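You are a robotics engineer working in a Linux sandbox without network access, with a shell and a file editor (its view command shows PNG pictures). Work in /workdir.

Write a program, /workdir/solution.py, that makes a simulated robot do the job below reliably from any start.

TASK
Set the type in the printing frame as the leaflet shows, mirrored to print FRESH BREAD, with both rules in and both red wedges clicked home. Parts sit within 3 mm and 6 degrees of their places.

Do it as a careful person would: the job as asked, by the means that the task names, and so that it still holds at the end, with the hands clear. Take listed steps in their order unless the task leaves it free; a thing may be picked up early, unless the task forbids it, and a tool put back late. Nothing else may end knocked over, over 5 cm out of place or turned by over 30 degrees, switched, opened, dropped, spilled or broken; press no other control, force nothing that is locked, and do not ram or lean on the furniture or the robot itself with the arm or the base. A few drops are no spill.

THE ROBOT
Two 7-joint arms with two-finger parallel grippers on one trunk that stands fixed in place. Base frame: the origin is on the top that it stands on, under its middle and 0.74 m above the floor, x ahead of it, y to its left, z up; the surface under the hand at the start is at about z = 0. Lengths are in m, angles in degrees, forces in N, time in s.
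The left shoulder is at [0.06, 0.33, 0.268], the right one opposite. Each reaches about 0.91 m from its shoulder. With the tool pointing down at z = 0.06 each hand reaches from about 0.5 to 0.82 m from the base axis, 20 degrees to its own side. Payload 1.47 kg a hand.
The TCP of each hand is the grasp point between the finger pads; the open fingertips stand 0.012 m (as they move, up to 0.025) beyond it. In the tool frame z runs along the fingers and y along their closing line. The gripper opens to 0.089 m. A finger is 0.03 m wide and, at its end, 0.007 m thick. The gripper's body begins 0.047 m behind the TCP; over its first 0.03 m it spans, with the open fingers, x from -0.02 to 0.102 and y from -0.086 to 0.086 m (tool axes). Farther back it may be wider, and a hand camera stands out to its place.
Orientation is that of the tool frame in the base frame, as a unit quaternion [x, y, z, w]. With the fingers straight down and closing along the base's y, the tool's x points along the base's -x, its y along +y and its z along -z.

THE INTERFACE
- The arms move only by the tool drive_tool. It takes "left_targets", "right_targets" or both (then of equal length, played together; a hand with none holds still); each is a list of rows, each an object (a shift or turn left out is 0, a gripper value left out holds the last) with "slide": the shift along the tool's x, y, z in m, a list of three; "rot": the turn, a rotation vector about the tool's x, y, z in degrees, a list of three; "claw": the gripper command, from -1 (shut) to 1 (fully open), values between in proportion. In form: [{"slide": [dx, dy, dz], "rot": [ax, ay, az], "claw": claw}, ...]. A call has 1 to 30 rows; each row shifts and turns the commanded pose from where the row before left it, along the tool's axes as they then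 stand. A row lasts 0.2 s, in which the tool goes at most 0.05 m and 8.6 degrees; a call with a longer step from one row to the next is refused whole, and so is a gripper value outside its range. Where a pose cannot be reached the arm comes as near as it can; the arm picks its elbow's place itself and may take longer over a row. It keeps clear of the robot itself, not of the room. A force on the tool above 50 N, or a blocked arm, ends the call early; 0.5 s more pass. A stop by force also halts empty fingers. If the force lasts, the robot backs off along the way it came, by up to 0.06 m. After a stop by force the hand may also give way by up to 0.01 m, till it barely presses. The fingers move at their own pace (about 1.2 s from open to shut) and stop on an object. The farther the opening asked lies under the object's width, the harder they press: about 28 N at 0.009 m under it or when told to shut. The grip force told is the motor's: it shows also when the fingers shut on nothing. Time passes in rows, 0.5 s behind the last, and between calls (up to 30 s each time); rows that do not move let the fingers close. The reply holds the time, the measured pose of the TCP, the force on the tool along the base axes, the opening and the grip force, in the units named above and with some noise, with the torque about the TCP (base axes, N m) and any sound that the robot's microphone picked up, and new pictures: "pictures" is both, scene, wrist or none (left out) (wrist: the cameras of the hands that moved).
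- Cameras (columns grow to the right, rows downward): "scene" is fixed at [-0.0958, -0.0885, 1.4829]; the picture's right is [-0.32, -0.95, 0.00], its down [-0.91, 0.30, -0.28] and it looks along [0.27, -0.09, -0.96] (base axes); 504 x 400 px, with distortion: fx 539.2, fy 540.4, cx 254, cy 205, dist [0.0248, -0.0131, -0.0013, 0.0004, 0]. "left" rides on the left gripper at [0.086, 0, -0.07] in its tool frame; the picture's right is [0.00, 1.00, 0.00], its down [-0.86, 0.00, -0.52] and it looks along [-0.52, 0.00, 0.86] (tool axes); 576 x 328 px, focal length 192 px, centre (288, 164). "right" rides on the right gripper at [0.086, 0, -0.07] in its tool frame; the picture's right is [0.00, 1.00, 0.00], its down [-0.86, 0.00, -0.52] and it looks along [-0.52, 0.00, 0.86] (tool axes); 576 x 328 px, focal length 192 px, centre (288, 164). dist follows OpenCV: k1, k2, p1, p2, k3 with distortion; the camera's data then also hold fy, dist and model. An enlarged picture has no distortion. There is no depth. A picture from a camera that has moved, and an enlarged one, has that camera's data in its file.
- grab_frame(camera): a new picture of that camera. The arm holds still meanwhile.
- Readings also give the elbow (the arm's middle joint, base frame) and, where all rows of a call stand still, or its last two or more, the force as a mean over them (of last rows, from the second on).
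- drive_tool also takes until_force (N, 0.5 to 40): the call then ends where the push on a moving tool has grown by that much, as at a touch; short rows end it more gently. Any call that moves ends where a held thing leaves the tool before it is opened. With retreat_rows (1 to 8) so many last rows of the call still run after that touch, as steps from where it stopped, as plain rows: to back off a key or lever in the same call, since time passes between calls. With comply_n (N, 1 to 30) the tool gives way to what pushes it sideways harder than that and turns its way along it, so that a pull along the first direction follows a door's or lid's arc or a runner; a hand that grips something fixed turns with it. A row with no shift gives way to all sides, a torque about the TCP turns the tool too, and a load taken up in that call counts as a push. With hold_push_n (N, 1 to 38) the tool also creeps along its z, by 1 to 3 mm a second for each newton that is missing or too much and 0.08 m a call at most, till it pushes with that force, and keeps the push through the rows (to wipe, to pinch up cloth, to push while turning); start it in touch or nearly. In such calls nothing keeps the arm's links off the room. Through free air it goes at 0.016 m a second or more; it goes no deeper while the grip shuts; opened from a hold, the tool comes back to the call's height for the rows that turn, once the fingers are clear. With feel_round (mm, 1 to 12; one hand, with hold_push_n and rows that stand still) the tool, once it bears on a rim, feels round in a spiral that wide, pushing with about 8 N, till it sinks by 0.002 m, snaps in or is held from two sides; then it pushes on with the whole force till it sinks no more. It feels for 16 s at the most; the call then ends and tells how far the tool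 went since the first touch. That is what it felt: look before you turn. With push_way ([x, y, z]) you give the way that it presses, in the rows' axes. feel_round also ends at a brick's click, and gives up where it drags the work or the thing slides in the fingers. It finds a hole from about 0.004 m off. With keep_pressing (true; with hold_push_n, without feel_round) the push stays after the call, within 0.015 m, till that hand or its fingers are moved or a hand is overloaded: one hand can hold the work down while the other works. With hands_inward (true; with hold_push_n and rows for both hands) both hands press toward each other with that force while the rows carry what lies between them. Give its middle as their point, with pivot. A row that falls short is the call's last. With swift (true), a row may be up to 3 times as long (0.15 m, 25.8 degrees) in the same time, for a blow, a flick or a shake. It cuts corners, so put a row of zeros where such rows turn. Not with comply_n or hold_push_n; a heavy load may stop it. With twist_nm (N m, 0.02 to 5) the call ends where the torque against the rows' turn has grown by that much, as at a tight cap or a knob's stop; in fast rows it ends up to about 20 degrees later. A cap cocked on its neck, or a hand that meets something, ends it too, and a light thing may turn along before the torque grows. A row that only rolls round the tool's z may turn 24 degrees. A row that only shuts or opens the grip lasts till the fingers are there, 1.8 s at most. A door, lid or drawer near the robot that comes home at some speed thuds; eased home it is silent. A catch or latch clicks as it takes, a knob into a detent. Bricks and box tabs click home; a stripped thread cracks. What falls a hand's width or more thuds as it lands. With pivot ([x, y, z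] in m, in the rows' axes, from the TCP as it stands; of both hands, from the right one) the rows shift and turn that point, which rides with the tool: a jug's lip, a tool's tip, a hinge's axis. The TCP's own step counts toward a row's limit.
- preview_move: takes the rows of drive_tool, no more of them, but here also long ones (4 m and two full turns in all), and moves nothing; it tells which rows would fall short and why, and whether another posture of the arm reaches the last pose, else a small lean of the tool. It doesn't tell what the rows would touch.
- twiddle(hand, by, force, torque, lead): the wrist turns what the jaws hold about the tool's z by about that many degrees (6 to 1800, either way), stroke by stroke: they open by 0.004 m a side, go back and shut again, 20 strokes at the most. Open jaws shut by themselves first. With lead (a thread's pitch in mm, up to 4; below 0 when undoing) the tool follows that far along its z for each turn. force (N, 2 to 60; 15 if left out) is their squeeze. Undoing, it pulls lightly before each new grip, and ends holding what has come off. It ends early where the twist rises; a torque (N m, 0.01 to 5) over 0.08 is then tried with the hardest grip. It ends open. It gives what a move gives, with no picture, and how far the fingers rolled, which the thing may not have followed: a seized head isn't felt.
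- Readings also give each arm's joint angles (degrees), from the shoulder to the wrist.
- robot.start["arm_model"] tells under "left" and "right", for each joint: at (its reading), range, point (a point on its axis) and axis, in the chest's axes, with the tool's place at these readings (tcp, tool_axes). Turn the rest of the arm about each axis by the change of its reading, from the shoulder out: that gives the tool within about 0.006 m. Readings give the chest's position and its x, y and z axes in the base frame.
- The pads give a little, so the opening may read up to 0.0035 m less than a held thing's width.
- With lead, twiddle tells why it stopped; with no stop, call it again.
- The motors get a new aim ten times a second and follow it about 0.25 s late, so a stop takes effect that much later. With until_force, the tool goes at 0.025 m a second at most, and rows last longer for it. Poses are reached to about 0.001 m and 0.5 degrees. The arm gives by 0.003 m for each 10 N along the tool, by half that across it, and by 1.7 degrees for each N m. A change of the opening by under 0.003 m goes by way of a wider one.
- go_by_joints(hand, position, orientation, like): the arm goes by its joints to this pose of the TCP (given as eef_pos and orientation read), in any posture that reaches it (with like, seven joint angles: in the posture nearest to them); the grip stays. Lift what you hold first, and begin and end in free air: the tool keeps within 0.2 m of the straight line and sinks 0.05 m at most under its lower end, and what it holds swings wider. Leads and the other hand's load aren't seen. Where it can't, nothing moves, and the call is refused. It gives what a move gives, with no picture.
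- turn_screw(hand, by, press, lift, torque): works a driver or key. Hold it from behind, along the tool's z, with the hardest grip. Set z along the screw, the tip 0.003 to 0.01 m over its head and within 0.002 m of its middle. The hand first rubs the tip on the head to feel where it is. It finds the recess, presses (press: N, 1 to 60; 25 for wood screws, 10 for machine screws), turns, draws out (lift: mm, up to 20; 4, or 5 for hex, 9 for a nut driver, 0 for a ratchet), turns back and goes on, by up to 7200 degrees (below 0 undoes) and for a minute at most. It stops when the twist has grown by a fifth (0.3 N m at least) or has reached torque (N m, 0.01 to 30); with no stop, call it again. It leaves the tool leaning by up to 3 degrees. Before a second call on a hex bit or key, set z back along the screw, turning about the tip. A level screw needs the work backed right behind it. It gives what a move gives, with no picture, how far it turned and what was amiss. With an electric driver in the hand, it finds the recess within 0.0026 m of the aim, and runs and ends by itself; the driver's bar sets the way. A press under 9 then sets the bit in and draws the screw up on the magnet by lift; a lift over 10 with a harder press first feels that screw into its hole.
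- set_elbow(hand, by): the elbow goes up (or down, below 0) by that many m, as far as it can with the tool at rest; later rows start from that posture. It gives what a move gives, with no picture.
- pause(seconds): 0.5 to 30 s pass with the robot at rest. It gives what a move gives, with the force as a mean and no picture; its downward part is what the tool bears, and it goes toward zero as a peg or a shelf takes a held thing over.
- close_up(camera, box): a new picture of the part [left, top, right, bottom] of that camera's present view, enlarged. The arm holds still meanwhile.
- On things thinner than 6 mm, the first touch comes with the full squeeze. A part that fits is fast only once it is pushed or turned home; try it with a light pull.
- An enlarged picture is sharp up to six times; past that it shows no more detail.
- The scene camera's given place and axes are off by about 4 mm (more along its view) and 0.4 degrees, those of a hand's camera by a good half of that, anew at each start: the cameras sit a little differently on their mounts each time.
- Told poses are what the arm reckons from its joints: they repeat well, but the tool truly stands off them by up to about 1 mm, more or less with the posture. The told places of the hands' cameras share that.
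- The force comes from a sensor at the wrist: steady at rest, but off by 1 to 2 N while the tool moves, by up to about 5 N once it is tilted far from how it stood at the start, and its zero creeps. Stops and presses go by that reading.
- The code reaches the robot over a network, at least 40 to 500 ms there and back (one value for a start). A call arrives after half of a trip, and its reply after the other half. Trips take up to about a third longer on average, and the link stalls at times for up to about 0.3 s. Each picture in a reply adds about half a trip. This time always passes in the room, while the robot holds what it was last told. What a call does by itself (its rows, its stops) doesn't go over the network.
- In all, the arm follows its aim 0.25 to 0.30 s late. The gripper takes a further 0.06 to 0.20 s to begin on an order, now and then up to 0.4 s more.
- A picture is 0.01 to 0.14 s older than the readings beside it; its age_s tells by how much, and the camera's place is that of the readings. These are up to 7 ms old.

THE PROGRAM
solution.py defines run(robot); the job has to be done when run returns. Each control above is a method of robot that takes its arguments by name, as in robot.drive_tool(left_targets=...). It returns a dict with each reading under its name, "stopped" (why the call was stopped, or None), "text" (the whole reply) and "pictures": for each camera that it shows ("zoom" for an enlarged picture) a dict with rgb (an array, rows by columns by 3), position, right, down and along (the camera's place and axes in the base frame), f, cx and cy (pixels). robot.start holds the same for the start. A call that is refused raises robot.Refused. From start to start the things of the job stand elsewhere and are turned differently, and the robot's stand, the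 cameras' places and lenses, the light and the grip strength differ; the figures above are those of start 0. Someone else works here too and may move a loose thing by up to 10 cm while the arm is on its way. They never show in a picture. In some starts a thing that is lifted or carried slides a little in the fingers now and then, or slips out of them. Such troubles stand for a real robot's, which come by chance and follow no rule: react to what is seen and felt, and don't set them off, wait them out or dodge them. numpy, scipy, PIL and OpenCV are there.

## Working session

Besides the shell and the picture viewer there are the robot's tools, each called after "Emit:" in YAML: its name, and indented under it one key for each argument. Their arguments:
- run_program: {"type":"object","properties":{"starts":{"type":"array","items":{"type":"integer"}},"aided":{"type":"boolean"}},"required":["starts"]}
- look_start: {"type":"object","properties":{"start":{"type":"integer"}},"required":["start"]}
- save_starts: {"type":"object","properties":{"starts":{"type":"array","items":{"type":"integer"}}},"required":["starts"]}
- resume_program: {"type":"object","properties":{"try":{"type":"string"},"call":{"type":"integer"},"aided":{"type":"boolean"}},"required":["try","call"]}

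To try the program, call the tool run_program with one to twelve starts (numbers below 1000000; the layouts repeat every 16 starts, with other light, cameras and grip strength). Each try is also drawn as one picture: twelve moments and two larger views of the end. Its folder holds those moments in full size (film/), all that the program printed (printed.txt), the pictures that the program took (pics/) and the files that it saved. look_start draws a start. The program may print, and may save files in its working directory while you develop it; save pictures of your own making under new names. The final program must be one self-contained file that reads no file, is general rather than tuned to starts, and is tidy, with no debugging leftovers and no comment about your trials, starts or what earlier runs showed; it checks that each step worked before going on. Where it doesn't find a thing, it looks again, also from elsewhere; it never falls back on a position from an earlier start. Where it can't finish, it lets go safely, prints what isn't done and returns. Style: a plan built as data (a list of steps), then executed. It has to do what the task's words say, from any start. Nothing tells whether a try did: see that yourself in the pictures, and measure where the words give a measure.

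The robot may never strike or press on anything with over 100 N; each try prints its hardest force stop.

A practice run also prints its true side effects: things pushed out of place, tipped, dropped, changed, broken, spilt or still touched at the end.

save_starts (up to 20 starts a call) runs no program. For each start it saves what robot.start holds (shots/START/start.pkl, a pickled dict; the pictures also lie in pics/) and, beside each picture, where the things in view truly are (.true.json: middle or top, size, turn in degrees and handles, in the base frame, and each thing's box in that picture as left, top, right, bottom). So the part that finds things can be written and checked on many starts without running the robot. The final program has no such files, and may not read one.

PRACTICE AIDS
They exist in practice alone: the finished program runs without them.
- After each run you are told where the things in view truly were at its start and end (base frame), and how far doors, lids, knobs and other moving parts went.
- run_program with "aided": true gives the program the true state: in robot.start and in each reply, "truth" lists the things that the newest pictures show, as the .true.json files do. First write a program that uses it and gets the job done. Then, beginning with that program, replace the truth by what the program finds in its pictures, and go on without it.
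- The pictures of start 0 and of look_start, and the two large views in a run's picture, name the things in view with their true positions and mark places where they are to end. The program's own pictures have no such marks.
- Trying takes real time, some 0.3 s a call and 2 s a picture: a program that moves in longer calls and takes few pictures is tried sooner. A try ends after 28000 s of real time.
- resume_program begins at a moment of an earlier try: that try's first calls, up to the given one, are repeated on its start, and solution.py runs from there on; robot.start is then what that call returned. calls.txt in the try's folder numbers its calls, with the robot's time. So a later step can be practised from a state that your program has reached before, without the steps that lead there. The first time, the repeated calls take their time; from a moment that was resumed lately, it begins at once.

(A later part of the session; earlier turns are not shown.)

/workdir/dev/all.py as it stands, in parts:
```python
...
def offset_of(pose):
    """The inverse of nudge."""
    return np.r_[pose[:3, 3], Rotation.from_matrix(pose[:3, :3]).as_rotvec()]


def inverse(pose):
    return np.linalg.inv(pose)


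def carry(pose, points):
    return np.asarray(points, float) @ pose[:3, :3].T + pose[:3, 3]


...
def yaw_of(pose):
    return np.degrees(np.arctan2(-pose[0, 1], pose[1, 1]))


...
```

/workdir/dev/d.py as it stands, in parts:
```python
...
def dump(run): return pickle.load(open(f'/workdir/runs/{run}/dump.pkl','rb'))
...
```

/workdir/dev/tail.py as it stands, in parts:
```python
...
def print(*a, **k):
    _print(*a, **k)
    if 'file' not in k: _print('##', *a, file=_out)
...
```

```bash
cd /workdir/runs/012_start7 && grep -v identify log.txt | tail -n +150 | grep -v "fit \|search (fn, None" | cut -c1-420; grep -n "feel_round" log.txt | head -2 | cut -c100-900
```

```text
> set_part (the A in the near row) t=423 cpu=19
    unreachable right [-54.68   0.36   0.32  -0.21   0.03  15.26   0.  ] -> [  80.29    0.66    0.04 -103.77   -0.    -12.      0.  ]
    unreachable right [-54.68   0.36   0.32  -0.21   0.03  15.26   0.  ] -> [  80.29    0.66    0.04 -103.77   -0.    -12.      0.  ]
    unreachable right [-54.68   0.36   0.32  -0.21   0.03  15.26   0.  ] -> [  80.29    0.66    0.04 -103.77   -0.    -12.      0.  ]
    unreachable right [-54.68   0.36   0.32  -0.21   0.03  15.26   0.  ] -> [  80.29    0.66    0.04 -103.77   -0.    -12.      0.  ]
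    unreachable right [-54.68   0.36   0.32  -0.21   0.03  15.26   0.  ] -> [  80.29    0.66    0.04 -103.77   -0.    -12.      0.  ]
    unreachable right [-54.68   0.36   0.32  -0.21   0.03  15.26   0.  ] -> [  80.29    0.66    0.04 -103.77   -0.    -12.      0.  ]
    unreachable right [-54.68   0.36   0.32  -0.21   0.03  15.26   0.  ] -> [  80.29    0.66    0.04 -103.77   -0.    -12.      0.  ]
    unreachable right [-54.68   0.36   0.32  -0.21   0.03  15.26   0.  ] -> [  80.29    0.66    0.04 -103.77   -0.    -12.      0.  ]
    unreachable right [-54.68   0.36   0.32  -0.21   0.03  15.26   0.  ] -> [  80.29    0.66    0.04 -103.77   -0.    -12.      0.  ]
    unreachable right [-54.68   0.36   0.32  -0.21   0.03  15.26   0.  ] -> [  80.29    0.66    0.04 -103.77   -0.    -12.      0.  ]
    unreachable right [-54.68   0.36   0.32  -0.21   0.03  15.26   0.  ] -> [  80.29    0.66    0.04 -103.77   -0.    -12.      0.  ]
    unreachable right [-54.68   0.36   0.32  -0.21   0.03  15.26   0.  ] -> [  80.29    0.66    0.04 -103.77   -0.    -12.      0.  ]
    unreachable right [-54.68   0.36   0.32  -0.21   0.03  15.26   0.  ] -> [  79.88    0.66    0.03 -103.36   -0.    -24.      0.  ]
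> pick (right, Part(A <0.1660 0.3189 -0.0020 y156.5 t0.2>), Hold(kind='A', turn=0, pitch=-24), <0.1660 0.3189 -0.0020 y156.5 t0.0>) t=429 cpu=20
    unreachable right [-54.84   0.36   0.32  -0.03   0.13  15.21   0.02] -> [  78.16    0.65    0.08 -101.64   -0.    -24.      0.  ]
    drive 7 {'until_force': 6} <0.1753 0.3128 0.0368 y156.4 t155.9> F [-0.3, 1.3, 1.1] w 0.0464  
> put_down (right, <0.2000 0.2400 0.0000 y45.0 t0.0>) t=448 cpu=20
    unreachable right [  78.06    0.65    0.08 -101.62   -0.13  -23.79    0.03] -> [ 76.71   0.58   0.08 148.29   0.   -24.     0.  ]
    unreachable right [  78.06    0.65    0.08 -101.62   -0.13  -23.79    0.03] -> [ 76.71   0.58   0.08 148.29   0.   -24.     0.  ]
## the A in the near row: the right hand finds no clear way
> unload () t=448 cpu=21
> put_down (right, <0.2000 0.2700 0.0000 y135.0 t0.0>) t=448 cpu=21
    drive 10 {'until_force': 4} <0.2077 0.2644 0.0372 y134.5 t156.0> F [-0.3, 1.2, 1.7] w 0.036 stopped in row 10 (right hand): the force on the tool changed by as much as was asked; the commanded pose now  
    unreachable right [  76.      0.61    0.08 -121.49    0.1   -23.95   -0.02] -> [  76.82    0.62    0.04 -122.32    0.      0.      0.  ]
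    unreachable right [  76.      0.61    0.08 -121.49    0.1   -23.95   -0.02] -> [  76.82    0.62    0.04 -122.32    0.      0.      0.  ]
    unreachable right [  76.      0.61    0.08 -121.49    0.1   -23.95   -0.02] -> [  76.82    0.62    0.04 -122.32    0.      0.      0.  ]
    unreachable right [  76.      0.61    0.08 -121.49    0.1   -23.95   -0.02] -> [  76.82    0.62    0.04 -122.32    0.      0.      0.  ]
    unreachable right [  76.      0.61    0.08 -121.49    0.1   -23.95   -0.02] -> [  76.82    0.62    0.04 -122.32    0.      0.      0.  ]
> pick (right, Part(A <0.2008 0.2715 0.0005 y134.5 t0.1>), Hold(kind='A', turn=0, pitch=-12), <0.2008 0.2715 0.0005 y134.5 t0.0>) t=457 cpu=21
    drive 6 {'until_force': 6} <0.2050 0.2676 0.0387 y134.2 t167.8> F [-0.3, 0.9, 0.4] w 0.0468  
> insert (right, the A in the near row) t=467 cpu=21
    drive 4 {'until_force': 6} <0.2833 0.0311 0.0585 y-89.7 t168.0> F [0.0, 1.4, -0.1] w 0.036  
    settle [-0.19 -0.01 -0.7 ] [ 0.29  0.1  -0.08] 0.0s
    drive 12 {'until_force': 4} <0.2830 0.0308 0.0463 y-89.7 t168.0> F [0.1, 0.6, 0.9] w 0.036 stopped in row 12 (right hand): the force on the tool changed by as much as was asked; the commanded pose now  
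    drive 4 {'until_force': 4} <0.2833 0.0268 0.0464 y-89.7 t168.0> F [-0.2, 1.1, 0.2] w 0.036  
  < insert  -> Part(A <0.2822 0.0218 0.0097 y-90.1 t0.2>)
> set_part (the D in the near row) t=484 cpu=21
    unreachable right [ 58.04   0.42   0.09  32.3   -0.13 -12.34   0.01] -> [  88.17    0.51    0.03 -101.57    0.      0.     -0.  ]
    unreachable right [ 58.04   0.42   0.09  32.3   -0.13 -12.34   0.01] -> [  88.17    0.51    0.03 -101.57    0.      0.     -0.  ]
    unreachable right [ 58.04   0.42   0.09  32.3   -0.13 -12.34   0.01] -> [  88.17    0.51    0.03 -101.57    0.      0.     -0.  ]
    unreachable right [ 58.04   0.42   0.09  32.3   -0.13 -12.34   0.01] -> [  88.17    0.51    0.03 -101.57    0.      0.     -0.  ]
    unreachable right [ 58.04   0.42   0.09  32.3   -0.13 -12.34   0.01] -> [  88.17    0.51    0.03 -101.57    0.      0.     -0.  ]
    unreachable right [ 58.04   0.42   0.09  32.3   -0.13 -12.34   0.01] -> [88.17  0.51  0.03 78.43  0.    0.   -0.  ]
    unreachable right [ 58.04   0.42   0.09  32.3   -0.13 -12.34   0.01] -> [88.17  0.51  0.03 78.43  0.    0.   -0.  ]
    unreachable right [ 58.04   0.42   0.09  32.3   -0.13 -12.34   0.01] -> [88.17  0.51  0.03 78.43  0.    0.   -0.  ]
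    unreachable right [ 58.04   0.42   0.09  32.3   -0.13 -12.34   0.01] -> [88.17  0.51  0.03 78.43  0.    0.   -0.  ]
    unreachable right [ 58.04   0.42   0.09  32.3   -0.13 -12.34   0.01] -> [88.17  0.51  0.03 78.43  0.    0.   -0.  ]
    unreachable right [ 58.04   0.42   0.09  32.3   -0.13 -12.34   0.01] -> [  87.6     0.51    0.04 -101.01   -0.    -12.     -0.  ]
    unreachable right [ 58.04   0.42   0.09  32.3   -0.13 -12.34   0.01] -> [  87.6     0.51    0.04 -101.01   -0.    -12.     -0.  ]
    unreachable right [ 58.04   0.42   0.09  32.3   -0.13 -12.34   0.01] -> [  87.6     0.51    0.04 -101.01   -0.    -12.     -0.  ]
    unreachable right [ 58.04   0.42   0.09  32.3   -0.13 -12.34   0.01] -> [  87.6     0.51    0.04 -101.01   -0.    -12.     -0.  ]
    unreachable right [ 58.04   0.42   0.09  32.3   -0.13 -12.34   0.01] -> [  87.6     0.51    0.04 -101.01   -0.    -12.     -0.  ]
    unreachable right [ 58.04   0.42   0.09  32.3   -0.13 -12.34   0.01] -> [  88.73    0.51    0.04 -102.13    0.     12.     -0.  ]
    unreachable right [ 58.04   0.42   0.09  32.3   -0.13 -12.34   0.01] -> [  88.73    0.51    0.04 -102.13    0.     12.     -0.  ]
    unreachable right [ 58.04   0.42   0.09  32.3   -0.13 -12.34   0.01] -> [  88.73    0.51    0.04 -102.13    0.     12.     -0.  ]
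    unreachable right [ 58.04   0.42   0.09  32.3   -0.13 -12.34   0.01] -> [  88.73    0.51    0.04 -102.13    0.     12.     -0.  ]
    unreachable right [ 58.04   0.42   0.09  32.3   -0.13 -12.34   0.01] -> [  88.73    0.51    0.04 -102.13    0.     12.     -0.  ]
    unreachable right [ 58.04   0.42   0.09  32.3   -0.13 -12.34   0.01] -> [87.6   0.51  0.04 78.99  0.   12.   -0.  ]
    unreachable right [ 58.04   0.42   0.09  32.3   -0.13 -12.34   0.01] -> [87.6   0.51  0.04 78.99  0.   12.   -0.  ]
    unreachable right [ 58.04   0.42   0.09  32.3   -0.13 -12.34   0.01] -> [87.6   0.51  0.04 78.99  0.   12.   -0.  ]
    unreachable right [ 58.04   0.42   0.09  32.3   -0.13 -12.34   0.01] -> [87.6   0.51  0.04 78.99  0.   12.   -0.  ]
    unreachable right [ 58.04   0.42   0.09  32.3   -0.13 -12.34   0.01] -> [87.6   0.51  0.04 78.99  0.   12.   -0.  ]
    unreachable right [ 58.04   0.42   0.09  32.3   -0.13 -12.34   0.01] -> [ 88.73   0.51   0.04  77.87  -0.   -12.    -0.  ]
    unreachable right [ 58.04   0.42   0.09  32.3   -0.13 -12.34   0.01] -> [ 88.73   0.51   0.04  77.87  -0.   -12.    -0.  ]
    unreachable right [ 58.04   0.42   0.09  32.3   -0.13 -12.34   0.01] -> [ 88.73   0.51   0.04  77.87  -0.   -12.    -0.  ]
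    unreachable right [ 58.04   0.42   0.09  32.3   -0.13 -12.34   0.01] -> [ 88.73   0.51   0.04  77.87  -0.   -12.    -0.  ]
    unreachable right [ 58.04   0.42   0.09  32.3   -0.13 -12.34   0.01] -> [ 88.73   0.51   0.04  77.87  -0.   -12.    -0.  ]
    unreachable right [ 58.04   0.42   0.09  32.3   -0.13 -12.34   0.01] -> [88.17  0.51  0.03 78.43  0.    0.   -0.  ]
    unreachable right [ 58.04   0.42   0.09  32.3   -0.13 -12.34   0.01] -> [88.17  0.51  0.03 78.43  0.    0.   -0.  ]
    unreachable right [ 58.04   0.42   0.09  32.3   -0.13 -12.34   0.01] -> [88.17  0.51  0.03 78.43  0.    0.   -0.  ]
    unreachable right [ 58.04   0.42   0.09  32.3   -0.13 -12.34   0.01] -> [88.17  0.51  0.03 78.43  0.    0.   -0.  ]
    unreachable right [ 58.04   0.42   0.09  32.3   -0.13 -12.34   0.01] -> [88.17  0.51  0.03 78.43  0.    0.   -0.  ]
    unreachable right [ 58.04   0.42   0.09  32.3   -0.13 -12.34   0.01] -> [  88.17    0.51    0.03 -101.57    0.      0.     -0.  ]
    unreachable right [ 58.04   0.42   0.09  32.3   -0.13 -12.34   0.01] -> [  88.17    0.51    0.03 -101.57    0.      0.     -0.  ]
    unreachable right [ 58.04   0.42   0.09  32.3   -0.13 -12.34   0.01] -> [  88.17    0.51    0.03 -101.57    0.      0.     -0.  ]
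    unreachable right [ 58.04   0.42   0.09  32.3   -0.13 -12.34   0.01] -> [  88.17    0.51    0.03 -101.57    0.      0.     -0.  ]
    unreachable right [ 58.04   0.42   0.09  32.3   -0.13 -12.34   0.01] -> [  88.17    0.51    0.03 -101.57    0.      0.     -0.  ]
    unreachable right [ 58.04   0.42   0.09  32.3   -0.13 -12.34   0.01] -> [87.6   0.51  0.04 78.99  0.   12.   -0.  ]
    unreachable right [ 58.04   0.42   0.09  32.3   -0.13 -12.34   0.01] -> [87.6   0.51  0.04 78.99  0.   12.   -0.  ]
    unreachable right [ 58.04   0.42   0.09  32.3   -0.13 -12.34   0.01] -> [87.6   0.51  0.04 78.99  0.   12.   -0.  ]
    unreachable right [ 58.04   0.42   0.09  32.3   -0.13 -12.34   0.01] -> [87.6   0.51  0.04 78.99  0.   12.   -0.  ]
    unreachable right [ 58.04   0.42   0.09  32.3   -0.13 -12.34   0.01] -> [87.6   0.51  0.04 78.99  0.   12.   -0.  ]
    unreachable right [ 58.04   0.42   0.09  32.3   -0.13 -12.34   0.01] -> [ 88.73   0.51   0.04  77.87  -0.   -12.    -0.  ]
    unreachable right [ 58.04   0.42   0.09  32.3   -0.13 -12.34   0.01] -> [ 88.73   0.51   0.04  77.87  -0.   -12.    -0.  ]
    unreachable right [ 58.04   0.42   0.09  32.3   -0.13 -12.34   0.01] -> [ 88.73   0.51   0.04  77.87  -0.   -12.    -0.  ]
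    unreachable right [ 58.04   0.42   0.09  32.3   -0.13 -12.34   0.01] -> [ 88.73   0.51   0.04  77.87  -0.   -12.    -0.  ]
    unreachable right [ 58.04   0.42   0.09  32.3   -0.13 -12.34   0.01] -> [ 88.73   0.51   0.04  77.87  -0.   -12.    -0.  ]
    unreachable right [ 58.04   0.42   0.09  32.3   -0.13 -12.34   0.01] -> [  87.6     0.51    0.04 -101.01   -0.    -12.     -0.  ]
    unreachable right [ 58.04   0.42   0.09  32.3   -0.13 -12.34   0.01] -> [  87.6     0.51    0.04 -101.01   -0.    -12.     -0.  ]
    unreachable right [ 58.04   0.42   0.09  32.3   -0.13 -12.34   0.01] -> [  87.6     0.51    0.04 -101.01   -0.    -12.     -0.  ]
    unreachable right [ 58.04   0.42   0.09  32.3   -0.13 -12.34   0.01] -> [  87.6     0.51    0.04 -101.01   -0.    -12.     -0.  ]
    unreachable right [ 58.04   0.42   0.09  32.3   -0.13 -12.34   0.01] -> [  87.6     0.51    0.04 -101.01   -0.    -12.     -0.  ]
    unreachable right [ 58.04   0.42   0.09  32.3   -0.13 -12.34   0.01] -> [  88.73    0.51    0.04 -102.13    0.     12.     -0.  ]
    unreachable right [ 58.04   0.42   0.09  32.3   -0.13 -12.34   0.01] -> [  88.73    0.51    0.04 -102.13    0.     12.     -0.  ]
    unreachable right [ 58.04   0.42   0.09  32.3   -0.13 -12.34   0.01] -> [  88.73    0.51    0.04 -102.13    0.     12.     -0.  ]
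    unreachable right [ 58.04   0.42   0.09  32.3   -0.13 -12.34   0.01] -> [  88.73    0.51    0.04 -102.13    0.     12.     -0.  ]
    unreachable right [ 58.04   0.42   0.09  32.3   -0.13 -12.34   0.01] -> [  88.73    0.51    0.04 -102.13    0.     12.     -0.  ]
    unreachable right [ 58.04   0.42   0.09  32.3   -0.13 -12.34   0.01] -> [88.17  0.51  0.03 78.43  0.    0.   -0.  ]
    unreachable right [ 58.04   0.42   0.09  32.3   -0.13 -12.34   0.01] -> [88.17  0.51  0.03 78.43  0.    0.   -0.  ]
    unreachable right [ 58.04   0.42   0.09  32.3   -0.13 -12.34   0.01] -> [88.17  0.51  0.03 78.43  0.    0.   -0.  ]
    unreachable right [ 58.04   0.42   0.09  32.3   -0.13 -12.34   0.01] -> [88.17  0.51  0.03 78.43  0.    0.   -0.  ]
    unreachable right [ 58.04   0.42   0.09  32.3   -0.13 -12.34   0.01] -> [88.17  0.51  0.03 78.43  0.    0.   -0.  ]
    unreachable right [ 58.04   0.42   0.09  32.3   -0.13 -12.34   0.01] -> [87.6   0.51  0.04 78.99  0.   12.   -0.  ]
    unreachable right [ 58.04   0.42   0.09  32.3   -0.13 -12.34   0.01] -> [87.6   0.51  0.04 78.99  0.   12.   -0.  ]
    unreachable right [ 58.04   0.42   0.09  32.3   -0.13 -12.34   0.01] -> [87.6   0.51  0.04 78.99  0.   12.   -0.  ]
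    unreachable right [ 58.04   0.42   0.09  32.3   -0.13 -12.34   0.01] -> [87.6   0.51  0.04 78.99  0.   12.   -0.  ]
    unreachable right [ 58.04   0.42   0.09  32.3   -0.13 -12.34   0.01] -> [87.6   0.51  0.04 78.99  0.   12.   -0.  ]
    unreachable right [ 58.04   0.42   0.09  32.3   -0.13 -12.34   0.01] -> [ 88.73   0.51   0.04  77.87  -0.   -12.    -0.  ]
    unreachable right [ 58.04   0.42   0.09  32.3   -0.13 -12.34   0.01] -> [ 88.73   0.51   0.04  77.87  -0.   -12.    -0.  ]
    unreachable right [ 58.04   0.42   0.09  32.3   -0.13 -12.34   0.01] -> [ 88.73   0.51   0.04  77.87  -0.   -12.    -0.  ]
    unreachable right [ 58.04   0.42   0.09  32.3   -0.13 -12.34   0.01] -> [ 88.73   0.51   0.04  77.87  -0.   -12.    -0.  ]
    unreachable right [ 58.04   0.42   0.09  32.3   -0.13 -12.34   0.01] -> [ 88.73   0.51   0.04  77.87  -0.   -12.    -0.  ]
> pick (left, Part(D <0.0752 0.1775 -0.0019 y166.6 t0.5>), Hold(kind='D', turn=270, pitch=-12), <0.0752 0.1775 -0.0019 y166.6 t0.0>) t=500 cpu=24
    drive 7 {'until_force': 6} <0.0741 0.1705 0.0385 y77.1 t168.0> F [-0.6, -0.3, 0.1] w 0.0416  
> put_down (left, <0.1700 0.0900 0.0000 y90.0 t0.0>) t=515 cpu=24
    drive 10 {'until_force': 4} <0.1653 0.0899 0.0383 y0.1 t168.1> F [-0.9, -0.4, 0.4] w 0.0308 stopped in row 10 (left hand): the force on the tool changed by as much as was asked; the commanded pose now l 
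> pick (left, Part(D <0.1704 0.0897 0.0010 y90.1 t0.4>), Hold(kind='D', turn=0, pitch=0), <0.1704 0.0897 0.0010 y90.1 t0.0>) t=528 cpu=25
    drive 6 {'until_force': 6} <0.1689 0.0891 0.0366 y90.2 t179.7> F [-0.6, -0.4, 0.1] w 0.0468  
> insert (left, the D in the near row) t=542 cpu=25
    drive 4 {'until_force': 6} <0.2823 0.0589 0.0584 y-90.2 t179.8> F [-0.7, -0.6, -0.2] w 0.036  
    settle [ 0.17  0.12 -1.  ] [ 0.36  0.17 -0.04] 0.0s
    drive 12 {'until_force': 4} <0.2826 0.0588 0.0449 y-90.2 t179.8> F [-0.5, -0.7, -0.2] w 0.036  
    drive 4 {'until_force': 4} <0.2826 0.0552 0.0458 y-90.2 t179.8> F [-0.6, -0.2, -0.1] w 0.036  
  < insert  -> Part(D <0.2814 0.0544 0.0096 y-90.1 t0.4>)
> set_part (the wedge in the far row) t=559 cpu=25
> pick (right, Part(wedge <0.4303 -0.4936 0.0001 y156.0 t0.3>), Hold(kind='wedge', turn=0, pitch=0), <0.4303 -0.4936 0.0001 y156.0 t0.0>) t=564 cpu=25
    drive 6 {'until_force': 6} <0.4363 -0.4956 0.0376 y156.3 t179.8> F [-0.3, 1.3, 0.8] w 0.0468  
> insert (right, the wedge in the far row) t=575 cpu=25
    drive 4 {'until_force': 6} <0.3379 0.0841 0.0599 y-90.5 t178.8> F [-0.4, 1.1, 0.5] w 0.036  
    settle [0.13 0.26 0.14] [-0.33  0.1   0.26] 1.7s
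    drive 11 {'until_force': 4} <0.3377 0.0828 0.0457 y-90.5 t178.9> F [-1.0, -0.8, -0.1] w 0.036 stopped in row 11 (right hand): the force on the tool changed by as much as was asked; the commanded pose now  ['heard: snap']
    drive 16 {'until_force': 30} <0.3377 0.0828 0.0456 y-90.6 t178.8> F [-1.2, -0.7, 1.1] w 0.036 stopped in row 13 (right hand): the force on the tool changed by as much as was asked; the commanded pose now  
  < insert  -> Part(wedge <0.3368 0.0755 0.0077 y-90.5 t0.2>)
> set_part (the wedge in the near row) t=595 cpu=26
> pick (right, Part(wedge <0.4890 -0.0062 0.0015 y155.2 t3.7>), Hold(kind='wedge', turn=0, pitch=0), <0.4890 -0.0062 0.0015 y-24.8 t3.7>) t=595 cpu=26
    drive 7 {'until_force': 6} <0.4818 -0.0049 0.0391 y-27.3 t180.0> F [-0.5, 1.3, 0.9] w 0.0468  
> insert (right, the wedge in the near row) t=607 cpu=26
    drive 4 {'until_force': 6} <0.2824 0.0893 0.0613 y-90.3 t178.4> F [-0.2, 1.2, 0.7] w 0.036  
    settle [ 0.23 -0.33 -0.84] [-0.04  0.06 -0.12] 0.9s
    drive 12 {'until_force': 4} <0.2840 0.0884 0.0483 y-90.3 t178.3> F [-0.6, 1.2, 1.1] w 0.036  
    drive 17 {'until_force': 30} <0.2835 0.0886 0.0472 y-90.3 t178.1> F [-0.5, -0.9, 2.7] w 0.036 stopped in row 17 (right hand): the force on the tool changed by as much as was asked; the commanded pose now  ['heard: snap']
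  < insert  -> Part(wedge <0.2826 0.0803 0.0077 y-90.0 t0.2>)
> set_part (the rule in the far slot) t=623 cpu=26
> pick (right, Part(rule <0.3230 -0.1690 -0.0022 y5.0 t2.6>), Hold(kind='rule', turn=0, pitch=0), <0.3230 -0.1690 -0.0022 y-175.0 t0.0>) t=623 cpu=26
    drive 6 {'until_force': 6} <0.3228 -0.1670 0.0370 y-174.7 t179.9> F [-0.3, 1.0, 0.9] w 0.0228  
> insert (right, the rule in the far slot) t=635 cpu=27
    drive 4 {'until_force': 6} <0.3803 -0.0051 0.0584 y-90.3 t179.2> F [-0.4, 1.1, 0.6] w 0.012  
    settle [ 0.36 -0.71  0.13] [ 0.24  0.18 -0.15] 6.8s
    drive 11 {'until_force': 4} <0.3803 -0.0047 0.0554 y-89.8 t179.2> F [-0.3, 0.4, 1.1] w 0.012 stopped in row 4 (right hand): the force on the tool changed by as much as was asked; the commanded pose now l 
    drive 3 {'hold_push_n': 8, 'feel_round': 2.5} <0.3805 -0.0058 0.0445 y-90.4 t178.4> F [-0.6, 0.9, 1.8] w 0.012 stopped in row 3 (right hand): it sank and bears again, or is held from two sides; the commanded pose is now t ['the right tool went since the first touch: [-0.0005, -0.0006, -0.009]']
  < insert  -> Part(rule <0.3796 -0.0076 0.0081 y-90.5 t0.9>)
> set_part (the rule in the near slot) t=658 cpu=27
> pick (left, Part(rule <0.2247 0.1623 -0.0044 y2.7 t3.0>), Hold(kind='rule', turn=180, pitch=0), <0.2247 0.1623 -0.0044 y2.7 t0.0>) t=664 cpu=27
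    drive 7 {'until_force': 6} <0.2242 0.1596 0.0358 y-177.6 t179.6> F [-0.8, -0.1, -0.4] w 0.0228  
> insert (left, the rule in the near slot) t=676 cpu=27
    drive 4 {'until_force': 6} <0.2394 -0.0047 0.0564 y89.6 t179.8> F [-0.7, -0.3, -0.3] w 0.012  
    settle [-0.55  0.11  0.1 ] [-0.13 -0.35 -0.27] 7.0s
    drive 11 {'until_force': 4} <0.2393 -0.0054 0.0541 y89.7 t179.7> F [-0.3, -0.2, 0.0] w 0.012 stopped in row 4 (left hand): the force on the tool changed by as much as was asked; the commanded pose now li 
    drive 3 {'hold_push_n': 8, 'feel_round': 2.5} <0.2396 -0.0041 0.0440 y89.8 t179.5> F [-0.7, -0.1, 0.6] w 0.012 stopped in row 3 (left hand): it sank and bears again, or is held from two sides; the commanded pose is now th ['the left tool went since the first touch: [0.0, 0.0008, -0.0089]']
  < insert  -> Part(rule <0.2387 -0.0047 0.0085 y-90.1 t0.5>)
## FRESH BREAD is set and locked.
 0.3, 0.8] w 0.036 stopped in row 3 (right hand): it sank and bears again, or is held from two sides; the commanded pose is now t ['the right tool went since the first touch: [-0.0008, -0.0005, -0.0091]']
.3, 0.2] w 0.036 stopped in row 3 (left hand): it sank and bears again, or is held from two sides; the commanded pose is now th ['the left tool went since the first touch: [-0.0015, 0.0019, 0.0003]']
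```

```bash
cd /workdir/runs/012_start7 && grep "> pick\|sight_load" log.txt | sed -E 's/> pick \((left|right), Part\(([a-zA-Z]+).*turn=([0-9]+), pitch=(-?[0-9]+).*/\1 \2 \3 \4/' | paste -sd' ' | sed 's/ \(left\|right\) /\n\1 /g' | cut -c1-150; cd /workdir/dev; python3 d.py 012_start7 87,92,97,107,90,95 2 0.6
```

```text
right F 180 0     fit sight_load F pic 82 [-0.74 -0.55  0.47] [-0.42  0.1  -0.17] sup 0.83
right R 0 0     fit sight_load R pic 87 [-0.36 -0.87  0.4 ] [-0.19  0.18  0.16] sup 0.98
left E 180 0     fit sight_load E pic 92 [ 0.18 -0.92  0.12] [-0.32 -0.23 -0.24] sup 0.93
left S 180 0     fit sight_load S pic 97 [-0.15 -1.05  0.79] [-0.6   0.21 -0.11] sup 0.97
left H 180 0     fit sight_load H pic 102 [ 0.62 -1.27 -0.21] [-0.2  -0.19  0.12] sup 0.99
left B 180 0     fit sight_load B pic 107 [ 0.73 -1.03  0.64] [-0.29 -0.67  0.09] sup 0.97
left R 180 -12     fit sight_load R pic 112 [ 1.46 -1.2   0.4 ] [-0.12 -0.31  0.03] sup 0.95
left R 180 0     fit sight_load R pic 117 [ 0.23 -0.78  0.47] [-0.19 -0.39 -0.04] sup 1.00
right E 270 -24
left E 180 0     fit sight_load E pic 123 [ 2.1  -1.    0.46] [-0.25 -0.22  0.  ] sup 0.93
right A 0 -24
right A 0 -12     fit sight_load A pic 129 [-0.09 -1.03  0.44] [ 0.03  0.13 -0.36] sup 0.95
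left D 270 -12
left D 0 0     fit sight_load D pic 135 [-0.26 -1.14  0.17] [-0.19  0.15  0.07] sup 0.96
right wedge 0 0     fit sight_load wedge pic 140 [-0.05 -0.75  0.05] [0.21 1.39 0.13] sup 1.00
right wedge 0 0     fit sight_load wedge pic 145 [ 0.46 -0.69 -1.63] [0.2  1.71 0.32] sup 1.00
right rule 0 0     fit sight_load rule pic 150 [ 0.75 -0.88  0.59] [ 0.28  0.76 -0.08] sup 0.61
left rule 180 0     fit sight_load rule pic 155 [ 0.86 -0.77  1.55] [0.35 0.1  0.03] sup 0.68
```

View /tmp/a.png

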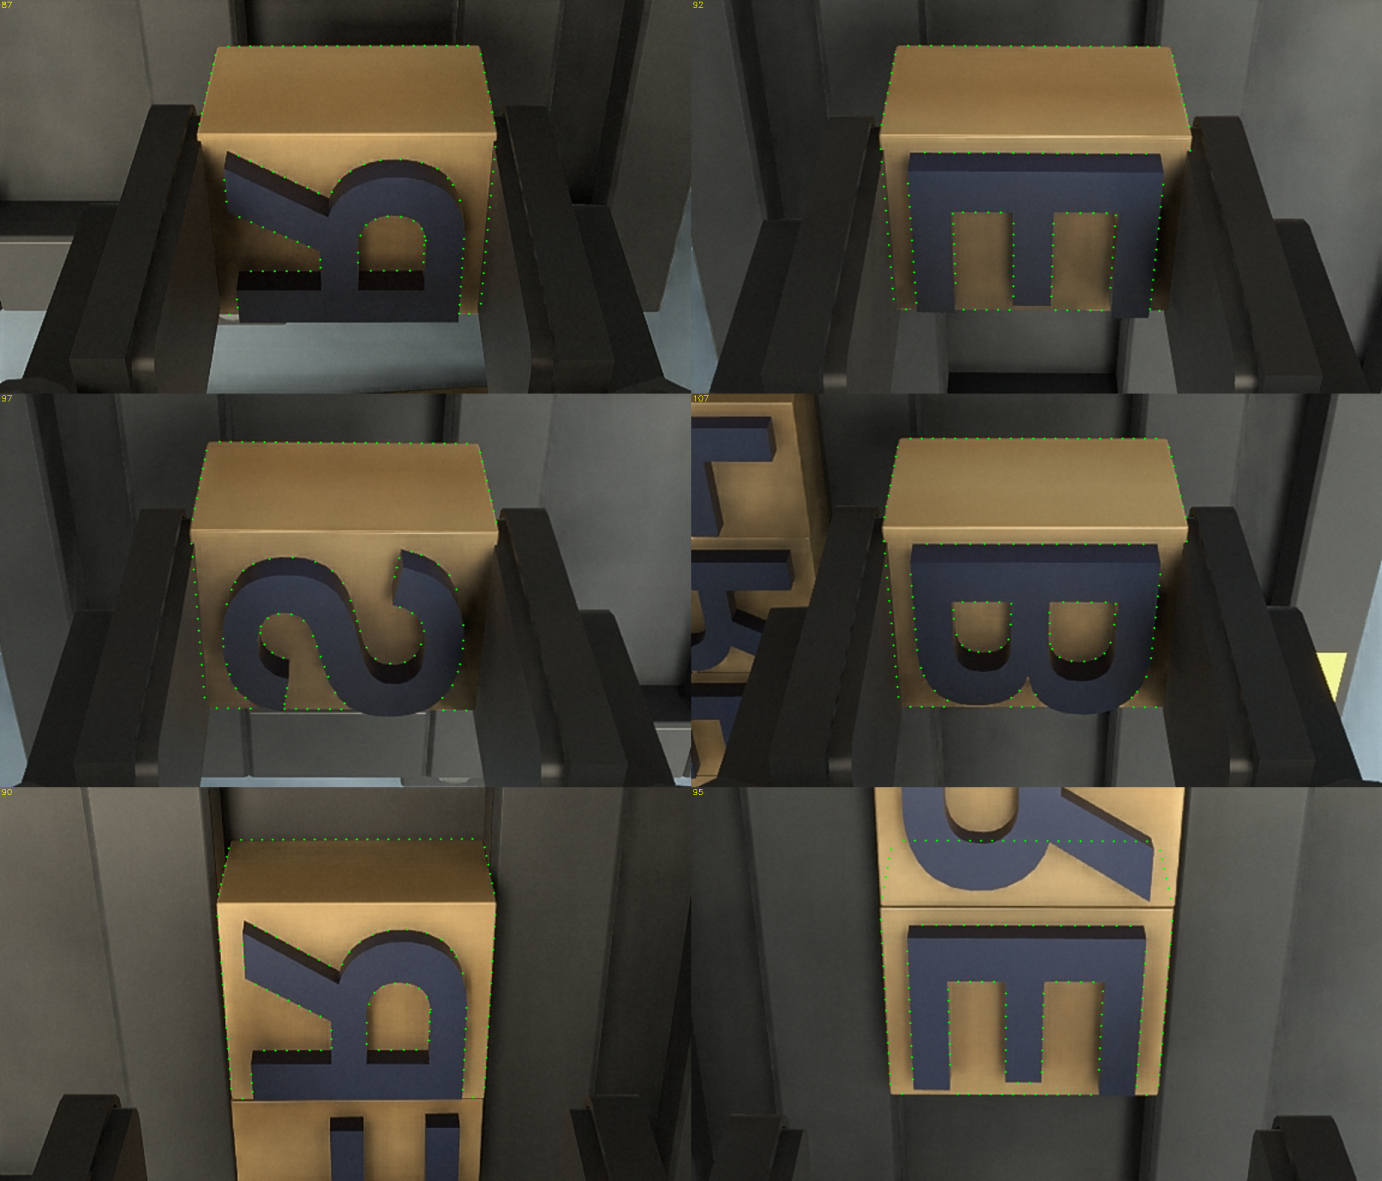

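```bash
cd /workdir/dev; cat > t11.py <<'E'
from d import *
D=dump('012_start7')
for n in [82,83,84,85,87,88,92,93,97,102,107,112,129,135,140,150,155]:
    p=D['pics'][n]; rel=inverse(p['tool'])@p['told']
    print(n,p['who'],rel[:3,3]*1000, np.degrees(offset_of(rel)[3:]), 'yaw %.0f'%yaw_of(p['tool']))
E
python3 t11.py; sed -n 100,112p ../runs/012_start7/calls.txt | cut -c1-250
```

```text
82 ['look', 'sight_load'] [ 85.8    0.56 -69.54] [-24.53 -24.44  87.66] yaw 90
83 ['look', 'sight_frame'] [ 86.1    0.26 -69.44] [-24.56 -24.45  87.62] yaw 90
84 ['look', 'sight_frame'] [ 85.8    0.05 -69.5 ] [-24.44 -24.35  87.53] yaw 90
85 ['look', 'misfit'] [ 85.8   -0.05 -69.5 ] [-24.44 -24.32  87.55] yaw 90
87 ['look', 'sight_load'] [ 85.4   -0.6  -69.74] [-24.36 -24.39  87.61] yaw -90
88 ['look', 'sight_frame'] [ 85.4   -0.5  -69.84] [-24.36 -24.38  87.65] yaw -90
92 ['look', 'sight_load'] [ 85.5    0.74 -70.6 ] [-24.46 -24.34  87.7 ] yaw 90
93 ['look', 'sight_frame'] [ 85.4    0.54 -70.7 ] [-24.45 -24.33  87.66] yaw 90
97 ['look', 'sight_load'] [ 85.61   0.59 -71.  ] [-24.47 -24.31  87.56] yaw 90
102 ['look', 'sight_load'] [ 85.51   0.96 -70.79] [-24.46 -24.39  87.52] yaw 90
107 ['look', 'sight_load'] [ 85.9    0.68 -70.52] [-24.6  -24.39  87.61] yaw 90
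112 ['look', 'sight_load'] [ 85.56   1.09 -70.8 ] [-24.37 -24.37  87.59] yaw 90
129 ['look', 'sight_load'] [ 85.88  -0.53 -69.7 ] [-24.36 -24.59  87.56] yaw -90
135 ['look', 'sight_load'] [ 85.9   -1.14 -70.8 ] [-24.42 -24.41  87.53] yaw -90
140 ['look', 'sight_load'] [ 85.6   -0.4  -69.95] [-24.37 -24.43  87.62] yaw -90
150 ['look', 'sight_load'] [ 85.3   -0.77 -69.73] [-24.37 -24.44  87.58] yaw -90
155 ['look', 'sight_load'] [ 85.4    0.8  -70.88] [-24.33 -24.36  87.54] yaw 90
100 101.4 s close_up
101 101.6 s close_up
102 101.8 s close_up
103 102.0 s close_up
104 102.2 s close_up
105 102.4 s close_up
106 102.7 s close_up
107 102.8 s close_up
108 103.1 s close_up
109 103.3 s preview_move
110 103.4 s preview_move
111 105.8 s drive_tool
112 106.6 s drive_tool
```

```bash
cd /workdir/dev; cat > t11.py <<'E'
from d import *
D=dump('012_start7')
for n in list(range(0,12))+list(range(81,111)):
    p=D['pics'][n]; d=p['told'][:3,3]-carry(p['tool'],[0.0856,0,-0.07])
    print(n,p['who'][1],d*1000, 'yaw %.0f'%yaw_of(p['tool']), p['tool'][:3,3])
E
python3 t11.py; ls ../runs/012_start7/pics | head -4; cat ../runs/012_start7/pics/$(ls ../runs/012_start7/pics | grep json | tail -1)
```

```text
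0 run [-1.23  0.02  0.64] yaw 130 [0.3  0.04 0.32]
1 run [-0.78 -0.06 -0.49] yaw -130 [ 0.3  -0.04  0.32]
2 calibrate [-1.28  0.08  0.86] yaw -0 [ 0.29 -0.    0.15]
3 calibrate [-0.8  -0.1   0.64] yaw 90 [ 0.3  -0.01  0.15]
4 calibrate [-0.96  0.32  1.03] yaw 180 [ 0.32 -0.    0.15]
5 calibrate [-0.9  0.4  0.9] yaw -90 [0.3  0.01 0.15]
6 calibrate [-0.28 -0.5  -0.38] yaw 90 [ 0.31 -0.01  0.15]
7 calibrate [-0.5  -0.57 -0.1 ] yaw -180 [0.32 0.   0.15]
8 calibrate [-0.78 -0.1  -0.6 ] yaw -90 [0.31 0.01 0.15]
9 calibrate [-0.5   0.33 -0.2 ] yaw 0 [0.3  0.   0.15]
10 search [-0.44 -0.08 -0.3 ] yaw -130 [ 0.3  -0.04  0.32]
11 identify [-0.44 -0.08 -0.3 ] yaw -130 [ 0.3  -0.04  0.32]
81 identify [-0.22 -0.05 -0.53] yaw 177 [ 0.42 -0.41  0.08]
82 sight_load [-0.56 -0.2  -0.46] yaw 90 [ 0.34 -0.06  0.08]
83 sight_frame [-0.26 -0.5  -0.56] yaw 90 [ 0.34 -0.06  0.08]
84 sight_frame [-0.04 -0.2  -0.5 ] yaw 90 [ 0.34 -0.07  0.09]
85 misfit [ 0.06 -0.2  -0.5 ] yaw 90 [ 0.34 -0.07  0.09]
86 identify [-0.42  0.15 -0.15] yaw -67 [ 0.32 -0.31  0.08]
87 sight_load [-0.6  -0.2  -0.26] yaw -90 [ 0.34 -0.04  0.08]
88 sight_frame [-0.5  -0.2  -0.16] yaw -90 [ 0.34 -0.04  0.08]
89 sight_frame [-0.33  0.3  -0.24] yaw -90 [ 0.34 -0.04  0.09]
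90 misfit [-0.23  0.4  -0.14] yaw -90 [ 0.34 -0.04  0.09]
91 identify [-1.01  0.08  0.55] yaw -134 [0.4  0.42 0.08]
92 sight_load [-0.74  0.1   0.6 ] yaw 90 [ 0.34 -0.01  0.08]
93 sight_frame [-0.54  0.2   0.7 ] yaw 90 [ 0.34 -0.01  0.08]
94 sight_frame [-0.94 -0.01  0.41] yaw 90 [ 0.34 -0.01  0.09]
95 misfit [-0.94 -0.01  0.31] yaw 90 [ 0.34 -0.01  0.09]
96 identify [-0.65 -0.3   0.63] yaw 130 [0.45 0.14 0.08]
97 sight_load [-0.6 -0.   1. ] yaw 90 [0.34 0.02 0.08]
98 sight_frame [-0.4 -0.   1. ] yaw 90 [0.34 0.02 0.08]
99 sight_frame [-0.72 -0.29  0.6 ] yaw 91 [0.34 0.02 0.09]
100 misfit [-0.62 -0.29  0.6 ] yaw 91 [0.34 0.02 0.09]
101 identify [-1.18  0.13  0.34] yaw -171 [ 0.46 -0.09  0.08]
102 sight_load [-0.96  0.1   0.8 ] yaw 90 [0.34 0.05 0.08]
103 sight_frame [-0.66  0.1   1.6 ] yaw 90 [0.34 0.05 0.08]
104 sight_frame [-0.87 -0.2   0.5 ] yaw 91 [0.34 0.05 0.09]
105 misfit [-0.87 -0.2   0.6 ] yaw 91 [0.34 0.05 0.09]
106 identify [-0.66 -0.26  0.73] yaw -165 [ 0.26 -0.31  0.08]
107 sight_load [-0.68 -0.3   0.52] yaw 90 [ 0.28 -0.07  0.08]
108 sight_frame [-0.78 -0.6   0.42] yaw 90 [ 0.28 -0.07  0.08]
109 sight_frame [-0.97  0.08  0.72] yaw 90 [ 0.28 -0.07  0.09]
110 misfit [-0.97  0.18  0.62] yaw 90 [ 0.28 -0.07  0.09]
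000_left.json
000_left.png
000_right.json
000_right.png
{"position": [0.239, -0.0907, 0.1591], "right": [-1.0, 0.0036, 0.004], "down": [0.0051, 0.8526, 0.5225], "along": [-0.0015, 0.5225, -0.8526], "f": 322.1, "cx": 277.9, "cy": 190.1, "age_s": 0.016}
```

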